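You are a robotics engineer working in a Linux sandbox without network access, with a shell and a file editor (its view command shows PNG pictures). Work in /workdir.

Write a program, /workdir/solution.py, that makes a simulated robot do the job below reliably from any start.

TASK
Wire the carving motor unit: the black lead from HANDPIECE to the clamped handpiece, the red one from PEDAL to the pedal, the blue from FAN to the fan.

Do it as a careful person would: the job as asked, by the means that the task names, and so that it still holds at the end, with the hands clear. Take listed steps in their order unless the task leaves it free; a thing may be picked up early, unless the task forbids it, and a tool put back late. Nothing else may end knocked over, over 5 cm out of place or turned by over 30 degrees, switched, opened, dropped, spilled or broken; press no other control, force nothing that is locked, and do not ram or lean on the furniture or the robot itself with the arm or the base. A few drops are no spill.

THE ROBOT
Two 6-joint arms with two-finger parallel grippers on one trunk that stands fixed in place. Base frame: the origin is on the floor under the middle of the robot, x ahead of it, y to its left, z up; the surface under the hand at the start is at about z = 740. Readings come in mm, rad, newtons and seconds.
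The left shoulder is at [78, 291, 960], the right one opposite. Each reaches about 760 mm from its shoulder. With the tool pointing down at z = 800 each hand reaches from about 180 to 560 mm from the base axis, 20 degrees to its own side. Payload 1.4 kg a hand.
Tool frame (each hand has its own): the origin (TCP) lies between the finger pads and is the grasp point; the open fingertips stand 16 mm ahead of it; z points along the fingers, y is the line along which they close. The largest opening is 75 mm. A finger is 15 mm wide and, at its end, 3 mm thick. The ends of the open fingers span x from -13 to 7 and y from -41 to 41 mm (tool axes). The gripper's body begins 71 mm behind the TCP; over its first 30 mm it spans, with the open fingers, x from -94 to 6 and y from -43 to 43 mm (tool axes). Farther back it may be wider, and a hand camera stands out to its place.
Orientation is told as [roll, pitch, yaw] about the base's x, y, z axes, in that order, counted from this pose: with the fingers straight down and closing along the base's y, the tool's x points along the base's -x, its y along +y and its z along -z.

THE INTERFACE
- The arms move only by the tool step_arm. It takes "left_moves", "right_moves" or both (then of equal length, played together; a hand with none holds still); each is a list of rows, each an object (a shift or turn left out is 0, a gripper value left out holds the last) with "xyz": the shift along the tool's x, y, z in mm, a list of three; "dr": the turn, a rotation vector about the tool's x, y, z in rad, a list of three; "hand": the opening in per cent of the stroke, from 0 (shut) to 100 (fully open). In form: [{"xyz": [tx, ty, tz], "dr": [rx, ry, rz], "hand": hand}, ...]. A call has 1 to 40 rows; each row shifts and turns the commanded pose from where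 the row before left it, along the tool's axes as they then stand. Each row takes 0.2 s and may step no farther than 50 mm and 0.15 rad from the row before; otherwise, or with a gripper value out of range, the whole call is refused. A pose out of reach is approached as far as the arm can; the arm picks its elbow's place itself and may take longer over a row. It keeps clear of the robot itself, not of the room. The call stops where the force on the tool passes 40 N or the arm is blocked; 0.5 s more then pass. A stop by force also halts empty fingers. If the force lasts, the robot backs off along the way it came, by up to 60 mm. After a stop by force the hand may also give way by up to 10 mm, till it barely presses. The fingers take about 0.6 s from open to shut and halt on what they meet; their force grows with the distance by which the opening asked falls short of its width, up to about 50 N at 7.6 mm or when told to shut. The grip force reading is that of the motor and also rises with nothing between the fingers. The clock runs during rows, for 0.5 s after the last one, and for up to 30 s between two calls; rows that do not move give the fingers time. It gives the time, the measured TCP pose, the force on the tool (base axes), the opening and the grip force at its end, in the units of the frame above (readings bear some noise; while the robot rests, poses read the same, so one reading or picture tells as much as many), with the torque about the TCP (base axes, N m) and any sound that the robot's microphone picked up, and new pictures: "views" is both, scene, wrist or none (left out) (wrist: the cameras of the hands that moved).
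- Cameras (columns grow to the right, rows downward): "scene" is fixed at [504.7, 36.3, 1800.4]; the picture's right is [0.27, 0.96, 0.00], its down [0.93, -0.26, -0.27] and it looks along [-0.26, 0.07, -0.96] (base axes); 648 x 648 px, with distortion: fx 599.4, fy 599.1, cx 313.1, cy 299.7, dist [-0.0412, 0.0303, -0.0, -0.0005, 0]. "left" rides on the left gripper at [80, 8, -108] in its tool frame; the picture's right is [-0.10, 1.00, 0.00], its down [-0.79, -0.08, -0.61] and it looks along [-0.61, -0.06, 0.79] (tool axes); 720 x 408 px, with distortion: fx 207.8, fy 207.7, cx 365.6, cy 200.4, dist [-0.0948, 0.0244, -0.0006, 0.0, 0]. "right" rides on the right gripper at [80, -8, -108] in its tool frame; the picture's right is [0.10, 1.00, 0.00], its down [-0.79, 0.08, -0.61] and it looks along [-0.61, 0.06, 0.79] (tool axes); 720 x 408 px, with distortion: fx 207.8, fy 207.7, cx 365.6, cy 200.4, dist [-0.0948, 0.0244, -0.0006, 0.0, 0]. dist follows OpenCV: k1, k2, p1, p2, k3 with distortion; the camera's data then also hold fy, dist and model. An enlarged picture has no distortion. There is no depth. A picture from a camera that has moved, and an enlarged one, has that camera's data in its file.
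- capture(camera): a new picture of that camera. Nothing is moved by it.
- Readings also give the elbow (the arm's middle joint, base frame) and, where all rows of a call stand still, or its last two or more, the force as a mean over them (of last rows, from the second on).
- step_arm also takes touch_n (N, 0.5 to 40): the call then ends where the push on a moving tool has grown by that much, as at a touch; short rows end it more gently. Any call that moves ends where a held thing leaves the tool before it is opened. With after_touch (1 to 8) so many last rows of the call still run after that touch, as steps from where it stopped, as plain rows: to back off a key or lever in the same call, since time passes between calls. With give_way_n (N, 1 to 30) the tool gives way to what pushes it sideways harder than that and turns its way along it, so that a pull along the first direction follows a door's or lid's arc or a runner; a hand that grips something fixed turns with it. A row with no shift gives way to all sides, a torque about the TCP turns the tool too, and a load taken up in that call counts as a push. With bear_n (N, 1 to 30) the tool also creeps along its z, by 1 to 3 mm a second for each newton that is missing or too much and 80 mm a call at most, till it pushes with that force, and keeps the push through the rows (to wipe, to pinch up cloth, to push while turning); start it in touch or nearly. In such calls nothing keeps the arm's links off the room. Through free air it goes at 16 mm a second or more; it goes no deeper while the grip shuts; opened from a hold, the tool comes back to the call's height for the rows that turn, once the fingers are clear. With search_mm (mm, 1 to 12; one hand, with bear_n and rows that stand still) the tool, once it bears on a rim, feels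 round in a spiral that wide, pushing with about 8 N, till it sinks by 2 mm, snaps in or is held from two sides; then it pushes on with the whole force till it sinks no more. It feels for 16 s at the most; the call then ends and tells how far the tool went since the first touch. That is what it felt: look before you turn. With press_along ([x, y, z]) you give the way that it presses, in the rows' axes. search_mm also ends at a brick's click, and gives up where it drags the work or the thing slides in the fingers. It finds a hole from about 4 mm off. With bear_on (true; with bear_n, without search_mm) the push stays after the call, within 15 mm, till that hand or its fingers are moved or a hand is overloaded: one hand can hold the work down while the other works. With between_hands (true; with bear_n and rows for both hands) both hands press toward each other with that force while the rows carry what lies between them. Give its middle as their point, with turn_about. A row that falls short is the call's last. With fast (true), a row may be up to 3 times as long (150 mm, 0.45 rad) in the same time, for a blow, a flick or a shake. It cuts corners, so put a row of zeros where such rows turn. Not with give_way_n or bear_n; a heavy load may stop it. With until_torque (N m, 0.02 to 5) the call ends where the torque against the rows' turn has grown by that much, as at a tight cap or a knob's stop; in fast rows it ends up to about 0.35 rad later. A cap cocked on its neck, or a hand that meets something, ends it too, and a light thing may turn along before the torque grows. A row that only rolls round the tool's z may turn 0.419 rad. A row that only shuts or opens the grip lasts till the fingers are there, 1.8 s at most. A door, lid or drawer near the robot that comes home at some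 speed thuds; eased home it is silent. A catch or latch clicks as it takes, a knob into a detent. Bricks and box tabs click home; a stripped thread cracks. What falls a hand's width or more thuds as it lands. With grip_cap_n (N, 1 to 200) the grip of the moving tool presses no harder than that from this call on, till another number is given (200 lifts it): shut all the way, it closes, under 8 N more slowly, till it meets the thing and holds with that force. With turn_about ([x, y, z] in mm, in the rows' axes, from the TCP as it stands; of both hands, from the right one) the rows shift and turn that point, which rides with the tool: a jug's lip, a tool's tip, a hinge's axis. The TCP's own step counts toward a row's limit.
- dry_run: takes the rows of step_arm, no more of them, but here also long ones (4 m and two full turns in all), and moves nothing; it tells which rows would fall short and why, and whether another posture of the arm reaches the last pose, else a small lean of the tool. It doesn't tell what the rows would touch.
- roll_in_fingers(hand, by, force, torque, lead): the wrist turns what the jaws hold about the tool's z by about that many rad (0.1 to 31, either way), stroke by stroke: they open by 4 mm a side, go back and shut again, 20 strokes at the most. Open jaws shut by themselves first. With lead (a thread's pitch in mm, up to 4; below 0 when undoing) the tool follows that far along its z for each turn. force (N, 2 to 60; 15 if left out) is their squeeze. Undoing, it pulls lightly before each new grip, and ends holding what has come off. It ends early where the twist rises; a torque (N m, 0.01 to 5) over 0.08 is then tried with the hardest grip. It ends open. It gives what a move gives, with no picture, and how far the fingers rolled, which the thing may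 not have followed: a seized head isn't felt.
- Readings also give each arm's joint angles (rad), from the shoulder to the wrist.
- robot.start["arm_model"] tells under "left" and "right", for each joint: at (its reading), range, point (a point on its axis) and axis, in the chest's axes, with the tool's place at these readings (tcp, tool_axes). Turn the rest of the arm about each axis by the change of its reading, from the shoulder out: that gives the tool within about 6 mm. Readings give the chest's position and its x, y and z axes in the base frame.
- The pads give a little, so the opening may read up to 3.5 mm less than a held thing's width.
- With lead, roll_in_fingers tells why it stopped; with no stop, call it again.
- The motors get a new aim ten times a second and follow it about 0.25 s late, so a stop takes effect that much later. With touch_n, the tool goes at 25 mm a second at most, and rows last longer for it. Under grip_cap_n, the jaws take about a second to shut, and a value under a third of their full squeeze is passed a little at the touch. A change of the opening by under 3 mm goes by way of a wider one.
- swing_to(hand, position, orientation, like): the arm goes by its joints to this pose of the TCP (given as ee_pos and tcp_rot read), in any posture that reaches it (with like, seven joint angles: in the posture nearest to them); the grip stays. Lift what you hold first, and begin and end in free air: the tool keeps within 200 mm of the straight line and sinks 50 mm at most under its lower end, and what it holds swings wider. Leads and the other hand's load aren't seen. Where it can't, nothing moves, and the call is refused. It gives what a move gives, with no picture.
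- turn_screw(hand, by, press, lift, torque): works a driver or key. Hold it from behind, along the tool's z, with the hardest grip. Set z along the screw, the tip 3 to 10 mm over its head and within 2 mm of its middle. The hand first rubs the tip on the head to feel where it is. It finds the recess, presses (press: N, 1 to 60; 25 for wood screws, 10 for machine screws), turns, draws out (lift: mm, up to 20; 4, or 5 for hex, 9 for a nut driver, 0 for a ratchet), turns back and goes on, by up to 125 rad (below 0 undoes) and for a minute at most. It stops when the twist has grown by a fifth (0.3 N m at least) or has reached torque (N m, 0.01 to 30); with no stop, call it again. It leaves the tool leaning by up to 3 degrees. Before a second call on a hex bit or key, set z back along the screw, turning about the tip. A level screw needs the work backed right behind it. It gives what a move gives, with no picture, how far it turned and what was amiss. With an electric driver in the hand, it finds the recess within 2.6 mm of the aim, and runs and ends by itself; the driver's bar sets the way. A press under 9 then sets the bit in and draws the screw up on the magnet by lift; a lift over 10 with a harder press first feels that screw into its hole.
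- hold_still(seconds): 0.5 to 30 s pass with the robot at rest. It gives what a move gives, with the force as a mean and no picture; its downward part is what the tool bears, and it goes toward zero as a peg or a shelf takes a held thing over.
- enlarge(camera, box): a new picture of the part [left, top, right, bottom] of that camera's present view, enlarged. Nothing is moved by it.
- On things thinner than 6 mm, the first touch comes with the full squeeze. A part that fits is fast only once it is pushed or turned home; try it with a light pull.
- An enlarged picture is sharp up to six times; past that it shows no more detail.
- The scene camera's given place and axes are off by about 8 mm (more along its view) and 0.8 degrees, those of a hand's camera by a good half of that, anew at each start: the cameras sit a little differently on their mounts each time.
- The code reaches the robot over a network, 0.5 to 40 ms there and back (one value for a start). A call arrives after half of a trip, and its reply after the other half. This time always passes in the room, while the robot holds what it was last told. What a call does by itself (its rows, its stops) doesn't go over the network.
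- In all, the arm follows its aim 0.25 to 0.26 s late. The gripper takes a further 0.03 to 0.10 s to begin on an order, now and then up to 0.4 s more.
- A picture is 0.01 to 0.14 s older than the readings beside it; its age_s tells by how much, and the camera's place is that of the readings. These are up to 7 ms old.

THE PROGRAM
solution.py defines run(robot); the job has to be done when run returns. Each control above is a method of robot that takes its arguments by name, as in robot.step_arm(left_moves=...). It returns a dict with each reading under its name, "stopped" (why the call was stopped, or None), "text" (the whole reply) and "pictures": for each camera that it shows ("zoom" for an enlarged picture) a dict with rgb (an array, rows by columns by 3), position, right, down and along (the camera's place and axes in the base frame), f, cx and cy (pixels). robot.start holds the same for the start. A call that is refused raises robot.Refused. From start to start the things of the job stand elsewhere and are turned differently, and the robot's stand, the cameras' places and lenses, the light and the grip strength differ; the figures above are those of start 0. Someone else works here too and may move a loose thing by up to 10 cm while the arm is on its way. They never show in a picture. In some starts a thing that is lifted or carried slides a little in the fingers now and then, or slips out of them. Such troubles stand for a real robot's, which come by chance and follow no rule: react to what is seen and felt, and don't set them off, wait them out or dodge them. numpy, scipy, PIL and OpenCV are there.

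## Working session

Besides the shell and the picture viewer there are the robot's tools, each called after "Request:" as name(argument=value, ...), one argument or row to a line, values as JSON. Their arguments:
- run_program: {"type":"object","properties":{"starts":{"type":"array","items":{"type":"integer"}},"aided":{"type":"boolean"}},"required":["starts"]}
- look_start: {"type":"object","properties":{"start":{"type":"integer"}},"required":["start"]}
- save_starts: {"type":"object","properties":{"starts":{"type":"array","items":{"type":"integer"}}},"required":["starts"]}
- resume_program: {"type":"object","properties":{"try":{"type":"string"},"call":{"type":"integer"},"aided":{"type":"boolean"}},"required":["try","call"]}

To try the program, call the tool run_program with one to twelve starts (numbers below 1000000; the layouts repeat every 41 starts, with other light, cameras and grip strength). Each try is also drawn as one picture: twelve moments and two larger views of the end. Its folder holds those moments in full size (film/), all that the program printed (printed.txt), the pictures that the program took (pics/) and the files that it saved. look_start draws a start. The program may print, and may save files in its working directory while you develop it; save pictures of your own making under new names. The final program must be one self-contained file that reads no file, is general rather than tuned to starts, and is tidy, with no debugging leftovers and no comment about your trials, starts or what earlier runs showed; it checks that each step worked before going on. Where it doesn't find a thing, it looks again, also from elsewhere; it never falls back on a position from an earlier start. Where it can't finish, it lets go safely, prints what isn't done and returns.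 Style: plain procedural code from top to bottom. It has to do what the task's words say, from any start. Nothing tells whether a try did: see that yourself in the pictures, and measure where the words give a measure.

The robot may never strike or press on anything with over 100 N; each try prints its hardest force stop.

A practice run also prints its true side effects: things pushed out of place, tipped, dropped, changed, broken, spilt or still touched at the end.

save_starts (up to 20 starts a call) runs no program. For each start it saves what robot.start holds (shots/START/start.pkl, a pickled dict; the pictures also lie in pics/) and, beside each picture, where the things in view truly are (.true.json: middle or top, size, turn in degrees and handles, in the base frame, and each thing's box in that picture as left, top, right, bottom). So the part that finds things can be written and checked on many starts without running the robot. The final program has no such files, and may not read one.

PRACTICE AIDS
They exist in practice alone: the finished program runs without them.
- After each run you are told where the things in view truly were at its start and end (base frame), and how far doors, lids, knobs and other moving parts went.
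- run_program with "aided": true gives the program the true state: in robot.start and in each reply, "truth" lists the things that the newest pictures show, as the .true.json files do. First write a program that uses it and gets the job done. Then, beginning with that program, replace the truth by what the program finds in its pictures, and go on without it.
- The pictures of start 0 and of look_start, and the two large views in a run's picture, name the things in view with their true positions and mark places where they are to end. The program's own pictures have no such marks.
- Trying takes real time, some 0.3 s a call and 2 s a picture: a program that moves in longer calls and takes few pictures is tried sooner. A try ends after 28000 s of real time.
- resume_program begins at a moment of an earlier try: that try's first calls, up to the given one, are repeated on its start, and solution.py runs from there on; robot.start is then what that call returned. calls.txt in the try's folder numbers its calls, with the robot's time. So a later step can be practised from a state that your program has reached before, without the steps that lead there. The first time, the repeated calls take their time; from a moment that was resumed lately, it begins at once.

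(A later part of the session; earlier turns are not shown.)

```bash
cd /workdir && cat src/a_base.py src/b_calib.py src/c_sockets.py
```

```text
"""Wire the carving motor unit: black to the handpiece, red to the pedal, blue to the fan.

The arms first calibrate themselves on the room's straight edges, their own fingertips and the
sockets.  Then, lead by lead: grip one plug, hoist the lead clear of the others and lay its far
plug before the socket it is meant for.  Each plug is gripped with the hand leaning back (after
laying it elsewhere if need be), aimed by the hand's camera, pressed in until it snaps and tried
with a light pull.  The bench is looked over before each plug and after the last.
Lengths are in mm.  The bench frame has x toward the devices and z up.
"""
import itertools

import cv2
import numpy as np
from scipy import ndimage
from scipy.optimize import least_squares
from scipy.spatial import cKDTree
from scipy.spatial.transform import Rotation

SIDE = {"left": 1, "right": -1}
OTHER = {"left": "right", "right": "left"}
X, Y, Z = np.eye(3)
BENCH = 740.0

# The job, and the measures of its things.
LEADS = {"black": ("HANDPIECE", "handpiece"), "red": ("PEDAL", "pedal"), "blue": ("FAN", "fan")}
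ORDER = [name for pair in LEADS.values() for name in pair]
SOCKET_HEIGHT = {"HANDPIECE": 41.0, "PEDAL": 41.0, "FAN": 41.0, "handpiece": 46.0, "pedal": 25.0, "fan": 32.5}
PLUG_HALF = np.array([15.0, 7.5, 7.5])
PIN = 10.0
LEAD_REACH = 370.0
LEAD_HANG = 475.0

# The robot.
JOINTS = [0, 1, 3, 4, 5, 6]
FINGERS_DOWN = np.diag([-1.0, 1.0, -1.0])
STROKE = 75.0
OPEN = 28.0
TIP_X, TIP_Z = 7.0, 16.0
GRIP_HEIGHT = 5.5
CUT_OFF = 243
SHOULDER_SLAB = ([-200, -420, 600], [163, 420, 850])
FRICTION_LAG = np.array([0.008, 0.015, 0.014, 0.013, 0.011, 0.011])
STIFFNESS = 1000 * np.array([80, 80, 80, 13, 10, 10])
# Expected size of an arm's errors: joint zeros, camera place, camera turn, base turn, base place.
ERROR_SPREAD = np.r_[np.radians([1.5, 1.5, 1.5, 4, 4, 4]), [3] * 3, np.radians([0.4] * 3 + [1] * 3), [5] * 3]

# The way of working.
NOSE_UP = 2.0
STEEPEST = 57.0
CARRY = BENCH + 140
VIEW_SHIFTS = [(0, 0, 0), (-20, 60, 0), (15, -60, 15)]
SIGHTING_PLACES = [(-20, 27, 32), (-20, -27, 32), (-35, 40, 55), (-35, -40, 55)]
# Where to aim, outward of a socket and above it, try by try; each hand first allows for how it yields to the side.
AIMS = [(0, 1), (2, 3), (-3, 1), (0, 6), (0, -2.5), (4, 0)]
YIELD = {"left": 2.0, "right": 0.5}
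# Forces (N) that press a plug home, each with how far the hand rocks (degrees).
PRESSES = [(4, 0), (8, 0), (12, 0), (15, 0), (15, 5), (17, 10), (19, 5), (19, -4)]
# Depths and forces that pull a plug out; the last ones press it home again if it doesn't come.
PULLS = [(-50, 0), (-25, -11), (-15, -16), (-15, -21), (0, 0), (3, 17), (0, 0)]
SNAG = 18.0
ROUNDS = 30

# All that the program has learnt so far; prepare() lists it.
state = {}


# ---------------------------------------------------------------- kinematics

def turn(vector):
    return Rotation.from_rotvec(vector).as_matrix()


def turn_vector(matrix):
    return Rotation.from_matrix(matrix).as_rotvec()


def unit(vector):
    return vector / np.linalg.norm(vector, axis=-1, keepdims=True)


def heading(yaw):
    return np.array([np.cos(np.radians(yaw)), np.sin(np.radians(yaw)), 0.0])


def bearing(vector):
    return np.degrees(np.arctan2(vector[..., 1], vector[..., 0]))


def attitude(lean, yaw=0.0, roll=0.0):
    """Tool axes with the fingers raised by lean toward the heading yaw, rolled about it (degrees)."""
    angles = np.stack(np.broadcast_arrays(-lean, roll, yaw), -1)
    return Rotation.from_euler("yxz", angles, degrees=True).as_matrix() @ FINGERS_DOWN


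def chain(hand, angles, errors=None):
    """TCP, tool axes, joint points and joint axes for rows of joint readings."""
    model = state["model"][hand]
    errors = state["errors"][hand] if errors is None else errors
    angles = np.atleast_2d(angles) + errors[:6] - model["at"]
    base = turn(errors[12:15])
    axes = np.tile(base, (len(angles), 1, 1))
    shift = np.tile(model["point"][0] - base @ model["point"][0] + errors[15:18], (len(angles), 1))
    points, directions = [], []
    for point, direction, angle in zip(model["point"], model["axis"], angles.T[:, :, None, None]):
        points.append(axes @ point + shift)
        directions.append(axes @ direction)
        cross = np.cross(np.eye(3), direction)
        axes = axes @ (np.eye(3) + np.sin(angle) * cross + (1 - np.cos(angle)) * (cross @ cross))
        shift = points[-1] - axes @ point
    return axes @ model["tcp"] + shift, axes @ model["tool"], np.stack(points, 1), np.stack(directions, 1)


def jacobian(tcp, points, directions):
    return np.concatenate([np.cross(directions, tcp[:, None] - points), directions], 2).transpose(0, 2, 1)


def postures(hand, places, attitudes):
    """Joint readings nearest to the given tool poses, and whether each pose is reached."""
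    model = state["model"][hand]
    places, attitudes = np.reshape(places, (-1, 3)), np.reshape(attitudes, (-1, 3, 3))
    low, high = (model["range"] + [0.06, -0.06]).T
    away = places - model["point"][0]
    angles = np.tile([0.0, 0.4, 2.0, 0.5, 1.57, 0.0], (len(places), 1))
    angles[:, 0] = np.arctan2(away[:, 1], away[:, 0]) * model["axis"][0][2]
    weight = np.r_[[0.01] * 3, [1.0] * 3]
    free = np.ones_like(angles)
    for _ in range(30):
        tcp, axes, points, directions = chain(hand, angles)
        miss = np.c_[places - tcp, turn_vector(attitudes @ axes.transpose(0, 2, 1))] * weight
        if np.abs(miss).max() < 1e-4:
            break
        slope = jacobian(tcp, points, directions) * weight[:, None]
        pull = np.einsum("nij,ni->nj", slope, miss)
        free = ~((angles <= low) & (pull < 0) | (angles >= high) & (pull > 0))
        slope = slope * free[:, None]
        step = np.linalg.solve(slope.transpose(0, 2, 1) @ slope + 0.003 * np.eye(6), (pull * free)[..., None])[..., 0]
        angles = np.clip(angles + step / np.maximum(1, np.abs(step).max(1, keepdims=True) / 0.4), low, high)
    return angles, np.abs(miss).max(1) < 0.005


def tool_pose(hand):
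    tcp, axes, _, _ = chain(hand, state["angles"][hand])
    return tcp[0], axes[0]


def read_pose(hand):
    place, angles = state["reply"][hand + "_ee_pos"], state["reply"][hand + "_tcp_rot"]
    return np.array(place), Rotation.from_euler("xyz", angles).as_matrix() @ FINGERS_DOWN


def mount(hand, errors=None):
    """Place and axes of the hand's camera in the tool frame."""
    errors = state["errors"][hand] if errors is None else errors
    place, axes = state["mount"][hand]
    return place + errors[6:9], turn(errors[9:12]) @ axes


def camera_poses(hand, angles, errors=None):
    tcp, axes, _, _ = chain(hand, angles, errors)
    place, camera = mount(hand, errors)
    return tcp + axes @ place, axes @ camera


def tip_depth(axes, gap):
    """How far the lowest corner of the fingertips lies under the TCP."""
    return np.abs(axes[..., 2, :]) @ [TIP_X, gap / 2 + 2, TIP_Z]


# ---------------------------------------------------------------- clearance

def hand_spheres(gap):
    """Spheres (x, y, z, radius in the tool frame) that outline the fingers, gripper and camera."""
    spheres = []
    for side in (1, -1):
        rear = [(7, 3, 16), (7, 9, -8), (7, 22, -45), (7, 23, -62)]
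        middle = [(-7, 3, 16), (-15, 9, -8), (-45, 22, -60)]
        for edge in (rear, middle, np.linspace((-13, 3, 16), (-94, 12, -55), 5)):
            for a, b in zip(edge, edge[1:]):
                spheres += [(x, side * (gap / 2 + y), z, 0) for x, y, z in np.linspace(a, b, 4)]
        spheres += [(x, side * 37, -77, 7) for x in np.linspace(2, -84, 6)]
    spheres += [(-42, 0, z, 33) for z in (-110, -135, -165)] + [(-74, 0, -100, 20), (-74, 0, -125, 20)]
    spheres += [(x, 0, -118, 12) for x in (10, 35, 60)] + [(93, y, -118, 16) for y in (-8, 8)]
    return np.array(spheres, float)


def clearance(hand, angles, gap, boxes):
    """For each posture, the least distance from the hand and wrist to the boxes (low, high)."""
    tcp, axes, points, directions = chain(hand, angles)
    spheres = hand_spheres(gap)
    wrist = tcp + axes @ [-43.0, 0.0, -166.0]
    outward = directions[:, 4] * SIDE[hand]
    arm = [wrist + outward * 45, wrist + outward * 62, points[:, 3], points[:, 3] * 0.75 + points[:, 2] * 0.25]
    centres = np.concatenate([tcp[:, None] + spheres[:, :3] @ axes.transpose(0, 2, 1), np.stack(arm, 1)], 1)
    radii = np.r_[spheres[:, 3], 36, 34, 48, 42]
    least = np.full(len(tcp), 1000.0)
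    for low, high in boxes:
        beyond = np.maximum(low - centres, centres - high)
        distance = np.linalg.norm(np.maximum(beyond, 0), axis=2) + np.minimum(beyond.max(2), 0)
        least = np.minimum(least, (distance - radii).min(1))
    return least


def device_boxes():
    """The devices with their trays, placed by their sockets."""
    sockets = state["sockets"]
    if len(sockets) < 6:
        return []
    middle = np.mean([sockets[pair[0]] for pair in LEADS.values()], axis=0)
    shapes = [(middle, 0, 125, -115, 115, 120), (middle, 35, 90, -80, -20, 136), (middle, -11, 125, -127, 127, 3),
              (sockets["fan"], -2, 110, -40, 110, 194), (sockets["fan"], -11, 110, -52, 122, 3),
              (sockets["pedal"], 0, 135, -45, 45, 50), (sockets["pedal"], -11, 135, -57, 57, 3),
              (sockets["handpiece"], 45, 160, -20, 20, 66), (sockets["handpiece"], 22, 160, -40, 40, 12),
              (sockets["handpiece"], 13, 160, -50, 50, 3)]
    boxes = [([at[0] + near, at[1] + right, BENCH - 20], [at[0] + far, at[1] + left, BENCH + top])
             for at, near, far, right, left, top in shapes]
    return boxes + [(sockets["handpiece"] - [0, 14, 14], sockets["handpiece"] + [150, 14, 14])]


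def obstacles():
    """What the hands keep clear of: the robot's shelf, the devices, and the plugs in them with their cable ends."""
    filled = [state["sockets"][name] for name in state["plugged"]]
    return ([SHOULDER_SLAB] + device_boxes() + [(at - [42, 9, 9], at + [0, 9, 9]) for at in filled]
            + [(at - [85, 6, 50], at + [0, 6, 0]) for at in filled])


# ---------------------------------------------------------------- motion

def note(reply):
    state["reply"] = reply
    state["sounds"] += str(reply.get("heard", ""))
    for hand in SIDE:
        state["angles"][hand] = np.array(reply[hand + "_joint angles"])[JOINTS]
    return reply


def finger_gap(hand):
    return state["reply"][hand + "_finger_gap"]


def step(hand, rows, **options):
    """One call of step_arm.  False if it ended early or fell short."""
    reply = note(state["robot"].step_arm(**{hand + "_moves": rows}, **options))
    upset = SIDE if reply["stopped"] else [hand] if "out of reach" in reply["text"] else []
    for each in upset:
        state["aim"][each], state["aim_known"][each] = read_pose(each), False
        state["command"][each] = state["angles"][each]
    return not upset


def command(hand, path, gap=None, rest=2, **options):
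    """Command the joint postures of the path, one row each, then let the arm settle."""
    rows = []
    place, axes = state["aim"][hand]
    for goal, goal_axes in zip(*chain(hand, path, np.zeros(18))[:2]):
        spin = turn_vector(axes.T @ goal_axes)
        parts = int(max(np.linalg.norm(goal - place) / 49, np.linalg.norm(spin) / 0.148)) + 1
        for _ in range(parts):
            rows.append({"xyz": (axes.T @ (goal - place) / parts).tolist(), "dr": (spin / parts).tolist()})
            axes = axes @ turn(spin / parts)
        place = goal
    if gap is not None:
        rows[0]["hand"] = 100 * gap / STROKE
    rows += [{}] * rest
    state["aim"][hand] = place, axes
    state["command"][hand] = path[-1]
    return all(step(hand, rows[first:first + 40], **options) for first in range(0, len(rows), 40))


def follow(hand, path, **options):
    """Go through the postures, commanding each joint ahead by the lag that its friction causes."""
    lag = state["lag"][hand]
    drift, led = np.zeros(6), []
    for before, angles in zip(np.vstack([state["angles"][hand], path]), path):
        drift = np.clip(drift + (angles - before) / 0.005, -1, 1)
        led.append(angles + drift * np.where(drift > 0, lag[0], lag[1]))
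    travelled = np.abs(path[-1] - state["angles"][hand])
    arrived = command(hand, np.array(led), **options)
    if arrived and tool_pose(hand)[0][2] > BENCH + 25:
        seen = np.clip((led[-1] - state["angles"][hand]) * drift, 0, 0.05)
        for way, moved in enumerate((drift == 1, drift == -1)):
            lag[way] += 0.25 * (seen - lag[way]) * (moved & (travelled > 0.03))
    return arrived


def line_path(hand, poses, pace):
    """Postures along straight lines through the poses, about pace apart and easing at the end."""
    places = np.array([tool_pose(hand)[0]] + [place for place, _ in poses])
    attitudes = np.array([tool_pose(hand)[1]] + [axes for _, axes in poses])
    spins = turn_vector(attitudes[1:] @ attitudes[:-1].transpose(0, 2, 1))
    lengths = np.maximum(np.linalg.norm(np.diff(places, axis=0), axis=1) / pace, np.linalg.norm(spins, axis=1) / 0.125)
    marks = np.r_[0, np.cumsum(lengths + 1e-6)]
    left = np.r_[np.arange(0.75, marks[-1], 1.0)[::-1], min(0.2, marks[-1] / 2), 0]
    along = np.interp(marks[-1] - left, marks, np.arange(len(marks)))
    leg = np.minimum(along.astype(int), len(spins) - 1)
    share = (along - leg)[:, None]
    between = places[leg] * (1 - share) + places[leg + 1] * share
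    return postures(hand, between, turn(spins[leg] * share) @ attitudes[leg])[0]


def move(hand, place, axes, pace=20, **options):
    return follow(hand, line_path(hand, [(place, axes)], pace), **options)


def travel(hand, place, axes, floor=BENCH + 90, pace=40, gap=None, **options):
    """Go to a pose by the lowest clear way that crosses the bench no lower than floor."""
    start, start_axes = tool_pose(hand)
    if np.linalg.norm(place - start) < 8 and np.linalg.norm(turn_vector(axes @ start_axes.T)) < 0.05 and gap is None:
        return True
    width = max(finger_gap(hand), gap or 0)
    best = None
    for rise, back in itertools.product((0, 30, 70, 120), (0, 40, -40, 90)):
        over = [np.r_[end[:2], max(end[2], floor + rise)] for end in (start, place)]
        poses = [(over[0], start_axes), (over[0] - back * X, start_axes), (over[1] - back * X, axes), (over[1], axes)]
        path = line_path(hand, poses + [(place, axes)], pace)
        room = clearance(hand, np.vstack([state["angles"][hand], (path[1:] + path[:-1]) / 2, path]), width, obstacles())
        spare = room.min() - min(15, room[0] - 1, room[-1] - 1)
        if best is None or spare > best[0]:
            best = spare, path
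        if spare >= 0:
            break
    arrived = follow(hand, best[1], gap=gap, **options)
    if not state["aim_known"][hand] and clearance(hand, state["angles"][hand], width, obstacles())[0] > 25:
        renew_aim(hand)
    return arrived


def carry(hand, place, axes, pace):
    """Take a plug to a pose, the higher the farther it goes, so that its cable doesn't shove the other plug."""
< truncated lines 329-384 >
...re["f"] + picture["cx"], y * picture.get("fy", picture["f"]) + picture["cy"]], -1)


def to_rays(picture, pixels):
    fx, fy = picture["f"], picture.get("fy", picture["f"])
    matrix = np.array([[fx, 0, picture["cx"]], [0, fy, picture["cy"]], [0, 0, 1]])
    flat = cv2.undistortPointsIter(np.array(pixels, float).reshape(-1, 1, 2), matrix, picture.get("dist"), None, None,
                                   (cv2.TERM_CRITERIA_COUNT, 40, 0))[:, 0]
    return unit(np.c_[flat, np.ones(len(flat))])


def shoot(hand, points=None):
    """A picture from the hand's camera: the whole view, or enlarged on the given points."""
    if points is None:
        picture = state["robot"].capture(camera=hand)["pictures"][hand]
    else:
        lens = state["lens"][hand]
        size = np.array(lens["rgb"].shape[1::-1])
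        place, axes = camera_poses(hand, state["angles"][hand])
        pixels = np.clip(to_pixels(lens, (np.asarray(points) - place[0]) @ axes[0]), 0, size)
        half = size * np.clip((np.ptp(pixels, axis=0) / size).max(), 1 / 6, 0.7) / 2
        middle = np.clip((pixels.min(0) + pixels.max(0)) / 2, half, size - half)
        box = [int(edge) for edge in np.r_[middle - half, middle + half]]
        picture = state["robot"].enlarge(camera=hand, box=box)["pictures"]["zoom"]
    return dict(picture, hand=hand, angles=state["angles"][hand])


def corners(middle, half):
    return middle + np.array(list(itertools.product((-1, 1), repeat=3))) * half


def viewpoint(picture):
    place, axes = camera_poses(picture["hand"], picture["angles"])
    return place[0], axes[0]


def grid(origin, down, rows, across, columns):
    return origin + np.asarray(rows)[:, None, None] * down + np.asarray(columns)[None, :, None] * across


def sample(picture, points, camera=None):
    """The picture's colours at a grid of points, and which of the points it shows."""
    place, axes = camera or viewpoint(picture)
    pixels = np.clip(to_pixels(picture, (points - place) @ axes), -9, 9999).astype(np.float32)
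    shown = ((pixels > 0) & (pixels < np.array(picture["rgb"].shape[1::-1]) - 1)).all(-1)
    colours = cv2.remap(picture["rgb"], pixels, None, cv2.INTER_LINEAR, borderMode=cv2.BORDER_REPLICATE)
    return colours.astype(np.float32), shown


# ---------------------------------------------------------------- calibration

def note_edges(hand):
    """Record the straight edges in view; most run along an axis of the bench frame."""
    picture = shoot(hand)
    grey = (255 * (cv2.cvtColor(picture["rgb"], cv2.COLOR_RGB2GRAY) / 255) ** 0.7).astype(np.uint8)
    segments = cv2.createLineSegmentDetector().detect(grey)[0]
    if segments is None:
        return
    starts, ends = segments[:, 0, :2], segments[:, 0, 2:]
    lengths = np.linalg.norm(ends - starts, axis=1)
    middles = (starts + ends) / 2 - [picture["cx"], picture["cy"]]
    on_gripper = (middles[:, 1] > -35) & (np.abs(middles[:, 0]) < 150)
    keep = ~on_gripper & (lengths > 14)
    if keep.any():
        normals = unit(np.cross(to_rays(picture, starts[keep]), to_rays(picture, ends[keep])))
        state["edges"][hand].append((picture["angles"], normals, np.hypot(0.006, 0.35 / lengths[keep])))


def note_fingertips(hand):
    """Record where the camera sees its own open fingertips, dark against the wall."""
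    half = finger_gap(hand) / 2 + 1.3
    tcp, axes = tool_pose(hand)
    picture = shoot(hand, tcp + corners([TIP_X, 0, TIP_Z], [0, half + 20, 25]) @ axes.T)
    camera = mount(hand)
    for side in (1, -1):
        tip = np.array([TIP_X, side * half, TIP_Z])
        points = grid(tip, camera[1][:, 1], np.arange(-15, 15, 0.2), Y, np.arange(-15, 15, 0.2))
        grey = cv2.GaussianBlur(sample(picture, points, camera)[0].mean(2), (0, 0), 1)
        labels, _ = ndimage.label(grey < (np.percentile(grey[-5:], 5) + np.median(grey)) / 2)
        finger = (labels == labels[-1, grey[-1].argmin()]) & (labels > 0)
        rows, columns = np.nonzero(finger)
        if len(rows) and rows.min() > 0 and finger[rows.min():rows.min() + 6].sum(1).max() < 30:
            seen = points[rows.min(), int(round(columns[rows < rows.min() + 6].mean()))]
            state["tips"][hand].append((tip, unit(seen - camera[0]) @ camera[1]))


def misfit(hand, errors, sockets, edges):
    """How badly the arm's errors and the socket places explain what this hand saw and touched."""
    parts = [errors / ERROR_SPREAD]
    angles, index, normals, directions, weights = edges
    _, axes = camera_poses(hand, angles, errors)
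    parts.append(np.einsum("ni,nij,nj->n", directions, axes[index], normals) * weights)
    place, camera = mount(hand, errors)
    parts += [(unit(tip - place) - camera @ ray) / 0.002 for tip, ray in state["tips"][hand]]
    if state["sightings"][hand]:
        names, angles, rays = zip(*state["sightings"][hand])
        places, axes = camera_poses(hand, np.array(angles), errors)
        away = np.array([sockets[name] for name in names]) - places
        reach = np.linalg.norm(away, axis=1, keepdims=True)
        parts.append(((away - reach * np.einsum("nij,nj->ni", axes, rays)) / (0.3 + 0.003 * reach)).ravel())
    for angles, gap in state["touches"][hand]:
        tcp, axes, _, _ = chain(hand, angles, errors)
        parts.append(tcp[:, 2] - tip_depth(axes, gap) - BENCH)
    return np.concatenate(parts)


def matched_edges(hand, slack):
    """Give each recorded edge the bench axis it best runs along, and a weight."""
    angles, normals, spreads = zip(*state["edges"][hand])
    index = np.repeat(np.arange(len(angles)), [len(part) for part in normals])
    normals, spread = np.vstack(normals), np.hypot(np.concatenate(spreads), slack)
    off = np.abs(np.einsum("nij,nj->ni", camera_poses(hand, np.array(angles))[1][index], normals))
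    weights = 0.5 / spread / (1 + (off.min(1) / spread / 1.5) ** 2)
    return np.array(angles), index, normals, np.eye(3)[off.argmin(1)], weights


def calibrate(slacks=(0,)):
    """Fit both arms' errors and the socket places to all that was recorded."""
    names = list(state["sockets"])
    heights = [BENCH + SOCKET_HEIGHT[name] for name in names]

    def unpack(values):
        return dict(zip(SIDE, values[:36].reshape(2, 18) * ERROR_SPREAD)), dict(zip(names, values[36:].reshape(-1, 3)))

    def residuals(values, edges):
        errors, sockets = unpack(values)
        return np.concatenate([misfit(hand, errors[hand], sockets, edges[hand]) for hand in SIDE]
                              + [(values[38::3] - heights) / 1.0])

    for slack in slacks:
        values = np.concatenate([state["errors"][hand] / ERROR_SPREAD for hand in SIDE] + [*state["sockets"].values()])
        edges = {hand: matched_edges(hand, slack) for hand in SIDE}
        fit = least_squares(residuals, values, args=(edges,), loss="soft_l1", f_scale=2, max_nfev=40, ftol=1e-4)
        state["errors"], state["sockets"] = unpack(fit.x)


def look_round(hand):
    """Let the hand see its fingertips and the room's edges from several postures."""
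    side = SIDE[hand]
    travel(hand, np.array([330, side * 130, BENCH + 240]), attitude(55), gap=STROKE)
    note_fingertips(hand)
    travel(hand, np.array([300, side * 80, BENCH + 170]), attitude(35, -side * 80), gap=OPEN)
    note_edges(hand)
    travel(hand, np.array([300, side * 380, BENCH + 190]), attitude(22, side * 65))
    note_edges(hand)
    park(hand)
    note_edges(hand)


def touch_bench(hand):
    """Feel the bench's height with the fingertips at a spot that is free of leads."""
    low, high = state["bench"]
    xs, ys = np.arange(low[0] + 30, high[0], 15), np.arange(low[1] + 40, high[1] - 40, 20)
    spots = grid(BENCH * Z, X, xs, Y, ys).reshape(-1, 3)
    axes = attitude(25)
    places = spots - axes @ [TIP_X, 0, TIP_Z]
    merit = np.minimum(room_from_leads(spots), 35) - np.abs(spots[:, 1] - SIDE[hand] * 120) / 30
    merit[~usable(hand, places, np.tile(axes, (len(spots), 1, 1)), 15)] = -np.inf
    if np.isfinite(merit.max()):
        place = places[merit.argmax()]
        park(OTHER[hand])
        travel(hand, place + 20 * Z, axes, gap=OPEN)
        if touch_down(hand, place + 4 * Z, axes):
            state["touches"][hand].append((state["angles"][hand], finger_gap(hand)))
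    calibrate()


# ---------------------------------------------------------------- sockets

def ring_mean(image, inner, outer, ramp=(0, 0)):
    """Mean over a ring (radii in pixels) round each pixel; with a ramp, of what grows steadily in that direction."""
    span = np.arange(-int(outer), int(outer) + 1)
    radius = np.hypot(span[:, None], span)
    ring = ((radius >= inner) & (radius <= outer)).astype(np.float32)
    weights = span[:, None] * ramp[0] + span * ramp[1] if any(ramp) else ring
    return cv2.filter2D(image, -1, ring * weights / np.sqrt((ring * weights ** 2).sum() * ring.sum()))


def find_holes(picture, middle, half_width, half_height, cell):
    """Dark holes in even surroundings on the upright plane through middle, best first: (score, place, kind)."""
    points = grid(middle, Z, np.arange(-half_height - 14, half_height + 14, cell),
                  Y, np.arange(-half_width - 14, half_width + 14, cell))
    colours, shown = sample(picture, points)
    grey = colours[..., :2].mean(2)
    face = 5 / cell, 8.3 / cell
    around = ring_mean(grey, *face)
    shading = np.hypot(ring_mean(grey, *face, (1, 0)), ring_mean(grey, *face, (0, 1)))
    uneven = np.sqrt(np.maximum(ring_mean(cv2.blur(grey, (3, 3)) ** 2, *face) - around ** 2 - shading ** 2, 0))
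    inside, collar = ring_mean(grey, 0, 2.6 / cell), ring_mean(grey, 3.2 / cell, 4 / cell)
    score = (np.maximum(around, collar) - inside - shading) / (uneven + 0.04 * around + 0.5)
    score *= ring_mean(shown.astype(np.float32), 0, 12 / cell) > 0.99
    rim = collar - ring_mean(grey, 2 / cell, 3 / cell)
    edge = int(14 / cell)
    peaks = (score > 3) & (score == ndimage.maximum_filter(score, edge))
    holes = []
    for row, column in np.argwhere(peaks[edge:-edge, edge:-edge]) + edge:
        near = np.s_[row - edge:row + edge + 1, column - edge:column + edge + 1]
        radius = np.linalg.norm(points[near] - points[row, column], axis=2)
        fits = rim[near][radius < 2]
        place = points[near][radius < 2][fits >= np.percentile(fits, 92)].mean(0)
        red, _, blue = colours[near][(radius > 5) & (radius < 8)].mean(0)
        ringed = np.median(grey[near][(radius > 11.7) & (radius < 13)]) < 0.82 * around[row, column]
        yellow = blue < (0.55 if red > CUT_OFF else 0.4) * red
        holes.append((score[row, column], place, "fan" if yellow else "ring" if ringed else "handpiece"))
    return sorted(holes, key=lambda hole: -hole[0])


def sweep_for_sockets(picture):
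    """The sockets in a picture, each placed where its ray comes down to a socket's height."""
    eye, _ = viewpoint(picture)
    found = []
    for x in np.arange(eye[0] + 140, eye[0] + 480, 28):
        for _, seen, kind in find_holes(picture, np.array([x, eye[1], BENCH + 35]), 300, 26, 0.7):
            place = eye + (seen - eye) * (BENCH + SOCKET_HEIGHT.get(kind, 35) - eye[2]) / (seen[2] - eye[2])
            found += [hole for hole in find_holes(picture, place, 3, 3, 0.35)[:1] if hole[2] == kind]
    found.sort(key=lambda hole: -hole[0])
    return [(*hole, picture) for index, hole in enumerate(found)
            if all(abs(hole[1][1] - better[1][1]) > 25 for better in found[:index])]


def label_ink(picture, socket):
    """How much lettering stands over a socket of the unit; it grows with the length of the word."""
    grey = sample(picture, grid(socket, Z, np.arange(17, 35, 0.5), Y, np.arange(-32, 32, 0.5)))[0].mean(2)
    return (cv2.morphologyEx(grey, cv2.MORPH_TOPHAT, np.ones((9, 9))) > 0.35 * np.median(grey)).any(0).mean()


def name_sockets(holes):
    """Group the holes of several pictures into the six sockets, by name; None unless all are there."""
    groups = []
    for hole in sorted(holes, key=lambda hole: -hole[0]):
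        near = [group for group in groups if (np.abs(group[0][1] - hole[1])[:2] < [60, 32]).all()]
        if not near:
            groups.append([hole])
        elif hole[2] == near[0][0][2]:
            near[0].append(hole)
    groups.sort(key=lambda group: -sum(hole[0] ** 2 for hole in group))
    kinds = {kind: [group for group in groups if group[0][2] == kind] for kind in ("ring", "fan", "handpiece")}
    if len(kinds["ring"]) < 4 or not kinds["fan"] or not kinds["handpiece"]:
        return None
    middle = np.median([group[0][1][1] for group in kinds["ring"][:4]])
    *panel, pedal = sorted(kinds["ring"][:4], key=lambda group: abs(group[0][1][1] - middle))
    panel.sort(key=lambda group: np.median([label_ink(picture, place) for _, place, _, picture in group]))
    words = sorted((pair[0] for pair in LEADS.values()), key=len)
    return dict(zip(words, panel), pedal=pedal, fan=kinds["fan"][0], handpiece=kinds["handpiece"][0])


def note_sighting(name, picture, place):
    eye, axes = viewpoint(picture)
    state["sightings"][picture["hand"]].append((name, picture["angles"], unit(place - eye) @ axes))


def sight_socket(hand, name, tip, axes):
    """Look at a socket past the held plug, from both sides; where this hand finds it, or None."""
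    sightings = state["sightings"][hand]
    first = len(sightings)
    for number, offset in enumerate(SIGHTING_PLACES):
        if number == 2 and len(sightings) > first or not holds_plug(hand):
            break
        carry(hand, state["sockets"][name] + offset - axes @ tip, axes, pace=25)
        picture = shoot(hand, corners(state["sockets"][name], [0, 35, 35]))
        for _, place, _ in find_holes(picture, state["sockets"][name], 14, 14, 0.3)[:1]:
            note_sighting(name, picture, place)
    if len(sightings) == first:
        return None
    calibrate()
    _, angles, rays = zip(*sightings[first:])
    eyes, cameras = camera_poses(hand, np.array(angles))
    rays = np.einsum("nij,nj->ni", cameras, rays)
    return np.mean(eyes + rays * (state["sockets"][name][0] - eyes[:, :1]) / rays[:, :1], axis=0)


def survey_sockets(shift):
    """Look along the row of devices with each hand and place the six sockets; False if one isn't found."""
    pictures = []
    for hand, side in SIDE.items():
        for y in (30, 190, 350):
            travel(hand, np.array([312, side * y, BENCH + 170]) + shift, attitude(42), gap=OPEN)
            note_edges(hand)
            pictures.append(shoot(hand, corners([480, side * y, BENCH + 40], [110, 170, 30])))
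        park(hand)
    state.update(sockets={}, sightings={hand: [] for hand in SIDE})
    calibrate((0.08, 0.05, 0.03, 0.015, 0.005, 0))
    named = name_sockets([hole for picture in pictures for hole in sweep_for_sockets(picture)])
    if named is None:
        return False
    for name, holes in named.items():
        state["sockets"][name] = holes[0][1]
        for _, place, _, picture in holes:
            note_sighting(name, picture, place)
    calibrate((0, 0))
    return True
```

```bash
cd /workdir && sed -n 325,390p src/a_base.py; cat src/d_plugs.py
```

```text
def carry(hand, place, axes, pace):
    """Take a plug to a pose, the higher the farther it goes, so that its cable doesn't shove the other plug."""
    distance = np.linalg.norm((place - tool_pose(hand)[0])[:2])
    travel(hand, place, axes, floor=min(CARRY, BENCH + 30 + 0.55 * distance), pace=pace)


def tip_height(hand):
    tcp, axes = tool_pose(hand)
    return tcp[2] - tip_depth(axes, 2 * PLUG_HALF[1]) - BENCH


def touch_down(hand, place, axes):
    """Lower the hand by small steps, from just over place, till the fingertips rest lightly on something."""
    move(hand, place + 4 * Z, axes, pace=6)
    path, _ = postures(hand, place + np.outer(np.arange(4, -21, -3), Z), [axes] * 9)
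    path += state["command"][hand] - path[0]
    for higher, lower in zip(path, path[1:]):
        before = tip_height(hand)
        if not command(hand, [lower], rest=1):
            return bool(state["reply"]["stopped"])
        if before - tip_height(hand) < 1.3:
            return command(hand, [higher], rest=0)
    return False


def renew_aim(hand):
    """Make the commanded pose known again by swinging to where the hand is."""
    reply, pose = state["reply"], read_pose(hand)
    try:
        note(state["robot"].swing_to(hand=hand, position=reply[hand + "_ee_pos"], orientation=reply[hand + "_tcp_rot"]))
    except state["robot"].Refused:
        return
    state["aim"][hand], state["aim_known"][hand] = pose, True


def set_gap(hand, gap):
    for _ in range(3):
        step(hand, [{"hand": 100 * gap / STROKE}, {}, {}])
        if not state["reply"]["stopped"]:
            break
    return finger_gap(hand)


def park(hand):
    travel(hand, np.array([265.0, SIDE[hand] * 420, BENCH + 235]), attitude(5))


# ---------------------------------------------------------------- pictures

def to_pixels(picture, points):
    """Pixels of points given in the camera's axes."""
    depth = np.maximum(points[..., 2], 1e-3)
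    x, y = points[..., 0] / depth, points[..., 1] / depth
    k1, k2, p1, p2, k3 = picture.get("dist", np.zeros(5))
    r2 = x * x + y * y
    gain = 1 + r2 * (k1 + r2 * (k2 + r2 * k3))
    x, y = x * gain + 2 * p1 * x * y + p2 * (r2 + 2 * x * x), y * gain + p1 * (r2 + 2 * y * y) + 2 * p2 * x * y
    return np.stack([x * picture["f"] + picture["cx"], y * picture.get("fy", picture["f"]) + picture["cy"]], -1)


def to_rays(picture, pixels):
    fx, fy = picture["f"], picture.get("fy", picture["f"])
    matrix = np.array([[fx, 0, picture["cx"]], [0, fy, picture["cy"]], [0, 0, 1]])
    flat = cv2.undistortPointsIter(np.array(pixels, float).reshape(-1, 1, 2), matrix, picture.get("dist"), None, None,
# ---------------------------------------------------------------- leads and plugs

def tints(colours, wood):
    """Colours as shares of the wood's.  Where a bright picture cuts red or green off, they are judged by the blue."""
    for channel, ratio in ((1, 1.4), (0, 1.35)):
        if wood[channel] > CUT_OFF:
            wood[channel] = max(wood[channel], ratio * wood[channel + 1])
    red, green, blue = (colours / wood).transpose(2, 0, 1)
    green = np.maximum(green, blue * (colours[..., 1] > CUT_OFF))
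    red = np.maximum(red, green * (blue / green) ** 2.5 * (colours[..., 0] > CUT_OFF))
    return np.dstack([red, green, blue])


def bench_view(picture, low, high, cell, height=PLUG_HALF[2]):
    """The picture laid on the bench between two corners: its points, and masks of wood and of each lead."""
    points = grid((BENCH + height) * Z, X, np.arange(low[0], high[0], cell), Y, np.arange(low[1], high[1], cell))
    colours, shown = sample(picture, points)
    eye, axes = viewpoint(picture)
    rays = (points - eye) @ axes
    shown &= (rays[..., 1] < -0.15 * rays[..., 2]) | (np.abs(rays[..., 0]) > 0.75 * rays[..., 2])
    shown &= ~at_devices(points, -5)
    bench = shown & on_bench(points)
    view = {"points": points, "cell": cell, "eye": eye, "shown": shown}
    if bench.sum() < 100:
        return dict(view, **{name: bench & False for name in ("wood", *LEADS)})
    tint = tints(cv2.GaussianBlur(colours, (0, 0), 0.7) + 2, np.median(colours[bench] + 2, axis=0))
    view["wood"] = shown & (np.abs(np.log(tint / tint[..., :1])) < [1, 0.15, 0.25]).all(2) & (tint[..., 0] > 0.5)
    weight = (view["wood"] & bench)[..., None].astype(np.float32)
    window = (int(50 / cell),) * 2
    wood_tint = (cv2.blur(tint * weight, window) + 0.02) / (cv2.blur(weight, window)[..., None] + 0.02)
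    red, green, blue = (tint / wood_tint).transpose(2, 0, 1)
    shown &= on_bench(points, -2)
    glare = (blue > green) & (green < 1.4) & on_bench(points, 10)
    view["red"] = shown & ((green < 0.75) | glare) & (red > 1.3 * green)
    view["blue"] = shown & (red < 0.75) & (blue - red > 0.45) & (blue > 2.1 * red)
    bluish = cv2.dilate(view["blue"].astype(np.uint8), disc(2 / cell)).astype(bool)
    grey = (red < 0.62) & (blue > 1.2 * red) | (red < 0.8) & (blue > 1.6 * red)
    dark = (red < 0.56) & ~at_devices(points, 11) & on_bench(points, 2)
    view["black"] = shown & (grey | dark) & ~bluish & ~view["red"]
    for colour in LEADS:
        labels, _ = ndimage.label(cv2.morphologyEx(view[colour].astype(np.uint8), cv2.MORPH_OPEN, disc(1 / cell)))
        view[colour] = (labels > 0) & (np.bincount(labels.ravel())[labels] > 40 / cell ** 2)
    return view


def at_devices(points, margin):
    """Which points lie in the row of devices, its front moved out by margin."""
    return np.any([(points[..., 0] > low[0] - margin) & (points[..., 1] > low[1] - 26) & (points[..., 1] < high[1] + 26)
                   for low, high in device_boxes() if low[2] < BENCH], axis=0)


def on_bench(points, margin=0):
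    low, high = state["bench"]
    return ((points[..., :2] > low + margin) & (points[..., :2] < high - margin)).all(-1)


def plug_pattern(view, middle, yaw):
    """What a plug should look like in the view: positive on its outline's inside, negative just outside."""
    reach = int(42 / view["cell"])
    axes = np.array([heading(yaw), heading(yaw + 90), Z])

    def outline(points):
        rays = middle + points @ axes - view["eye"]
        flat = view["eye"] + rays * (middle[2] - view["eye"][2]) / rays[:, 2:] - middle
        hull = cv2.convexHull(np.round((flat[:, 1::-1] / view["cell"] + reach) * 16).astype(np.int32))
        return cv2.fillConvexPoly(np.zeros((2 * reach + 1,) * 2, np.uint8), hull, 1, shift=4)

    body = outline(np.vstack([corners(0, PLUG_HALF - 2 + 2 * axis) for axis in np.eye(3)]))
    tail = outline(corners(-22 * X, [8, 2, 2])) & ~body
    band = cv2.dilate(body | outline(corners(22 * X, [4, 1, 1])), disc(4 / view["cell"]))
    band &= ~body & ~outline(corners(-22 * X, [8, 4, 4]))
    return ((body + tail) / (body + tail).sum() - band / band.sum()).astype(np.float32)


def disc(radius):
    return cv2.getStructuringElement(cv2.MORPH_ELLIPSE, (2 * int(radius) + 1,) * 2)


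def find_plugs(view, colour):
    """The plugs of a colour that lie in the view, best first."""
    others = np.any([view[other] for other in LEADS if other != colour], axis=0) | ~view["shown"]
    edge = int(56 / view["cell"])
    evidence = np.pad(view[colour] + 0.3 * others, edge, constant_values=0.3).astype(np.float32)
    filled = ring_mean(view[colour].astype(np.float32), 0, 9 / view["cell"])
    filled = cv2.GaussianBlur(filled, (0, 0), 3 / view["cell"])
    plugs = []
    for _ in range(8):
        row, column = np.unravel_index(filled.argmax(), filled.shape)
        if filled[row, column] < 0.45:
            break
        cv2.circle(filled, (int(column), int(row)), int(20 / view["cell"]), 0, -1)
        middle, patch = view["points"][row, column], evidence[row:row + 2 * edge + 1, column:column + 2 * edge + 1]

        def fit(yaw):
            scores = cv2.matchTemplate(patch, plug_pattern(view, middle, yaw), cv2.TM_CCORR)
            shift = (np.array(np.unravel_index(scores.argmax(), scores.shape)) - len(scores) // 2) * view["cell"]
            return {"colour": colour, "score": scores.max(), "middle": middle + np.r_[shift, 0], "yaw": yaw}

        rough = max(map(fit, range(-180, 180, 12)), key=lambda plug: plug["score"])
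        yaws = rough["yaw"] + np.arange(-12, 13, 1.5)
        scores = ndimage.gaussian_filter1d([fit(yaw)["score"] for yaw in yaws], 1.5, mode="nearest")
        plugs.append(fit(yaws[scores.argmax()]))
    return distinct([plug for plug in plugs if plug["score"] > 0.55])


def distinct(plugs):
    plugs = sorted(plugs, key=lambda plug: -plug["score"])
    return [plug for index, plug in enumerate(plugs)
            if all(np.linalg.norm(plug["middle"] - better["middle"]) > 22 for better in plugs[:index])]


def measure_bench(views):
    """The corners of the wooden bench top in front of the devices."""
    wood = np.any([view["wood"] for view in views], axis=0)
    spans = []
    for axis in (1, 0):
        counts = ndimage.median_filter(wood.sum(axis), 9)
        labels, _ = ndimage.label(counts > 0.4 * counts.max())
        spans.append(np.flatnonzero(labels == np.bincount(labels)[1:].argmax() + 1)[[0, -1]])
    low, high = views[0]["points"][tuple(spans)][:, :2]
    return low + 4, np.array([state["bench"][1][0], high[1] - 4])


def note_view(view):
    """Bring the map of the leads up to date where the view shows the bench; give the loose plugs in it."""
    plugs = []
    for colour in LEADS:
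        old = state["map"][colour]
        cells = (old - view["points"][0, 0, :2]).T / view["cell"]
        hidden = ndimage.map_coordinates(view["shown"].astype(np.uint8), cells, order=0) == 0
        thin = np.s_[::round(2 / view["cell"]), ::round(2 / view["cell"])]
        state["map"][colour] = np.vstack([old[hidden], view["points"][thin][view[colour][thin]][:, :2]])
        plugs += find_plugs(view, colour)
    seated = [state["sockets"][name] - 20 * X - view["eye"] for name in state["plugged"]]
    return [plug for plug in plugs
            if all(np.linalg.norm(np.cross(unit(plug["middle"] - view["eye"]), ray)) > 14 for ray in seated)]


def look_near(hand, plug, reach=60):
    """Look closely at where a plug should lie; how it lies, or None."""
    colour, middle = plug["colour"], plug["middle"]
    picture = shoot(hand, corners(middle, [reach, reach, 0]))
    seen = note_view(bench_view(picture, middle - 1.5 * reach, middle + 1.5 * reach, 0.5))
    seen = [other for other in seen if other["colour"] == colour and np.linalg.norm(other["middle"] - middle) < reach]
    return min(seen, key=lambda other: np.linalg.norm(other["middle"] - middle) - 100 * other["score"], default=None)


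def map_bench(shift=(0, 0, 0)):
    """Look down on the bench with each hand: which sockets are still filled, and the loose plugs by colour."""
    sockets = np.array(list(state["sockets"].values()))
    low, high = sockets.min(0) - [260, 220, 0], sockets.max(0) + [0, 260, 0]
    pictures = []
    for hand in sorted(SIDE, key=lambda hand: tool_pose(hand)[0][2]):
        middle = np.array([np.median(sockets[:, 0]) - 105, (low[1] + high[1]) / 2 + SIDE[hand] * 200, BENCH])
        travel(hand, middle + [-58, 0, 235] + shift, attitude(15, SIDE[hand] * 5))
        pictures.append(shoot(hand, corners(middle, [120, 270, 0])))
    if "bench" not in state:
        state["bench"] = low[:2] + [130, 220], high[:2] + [100, -260]
        state["bench"] = measure_bench([bench_view(picture, low, high, 1) for picture in pictures])
    plain = 3 if "pop" in state["sounds"] else 7
    for name, picture in itertools.product(sorted(state["plugged"]), pictures):
        if any(score > plain for score, _, _ in find_holes(picture, state["sockets"][name], 8, 8, 0.5)):
            state["plugged"].pop(name, None)
    plugs = []
    for picture in pictures:
        view = bench_view(picture, low, high, 1)
        plugs += [dict(plug, score=plug["score"] - abs(plug["middle"][1] - view["eye"][1]) / 2000)
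                  for plug in note_view(view)]
    return {colour: distinct([plug for plug in plugs if plug["colour"] == colour])[:len(pair - state["plugged"].keys())]
            for colour, pair in LEADS.items()}
```

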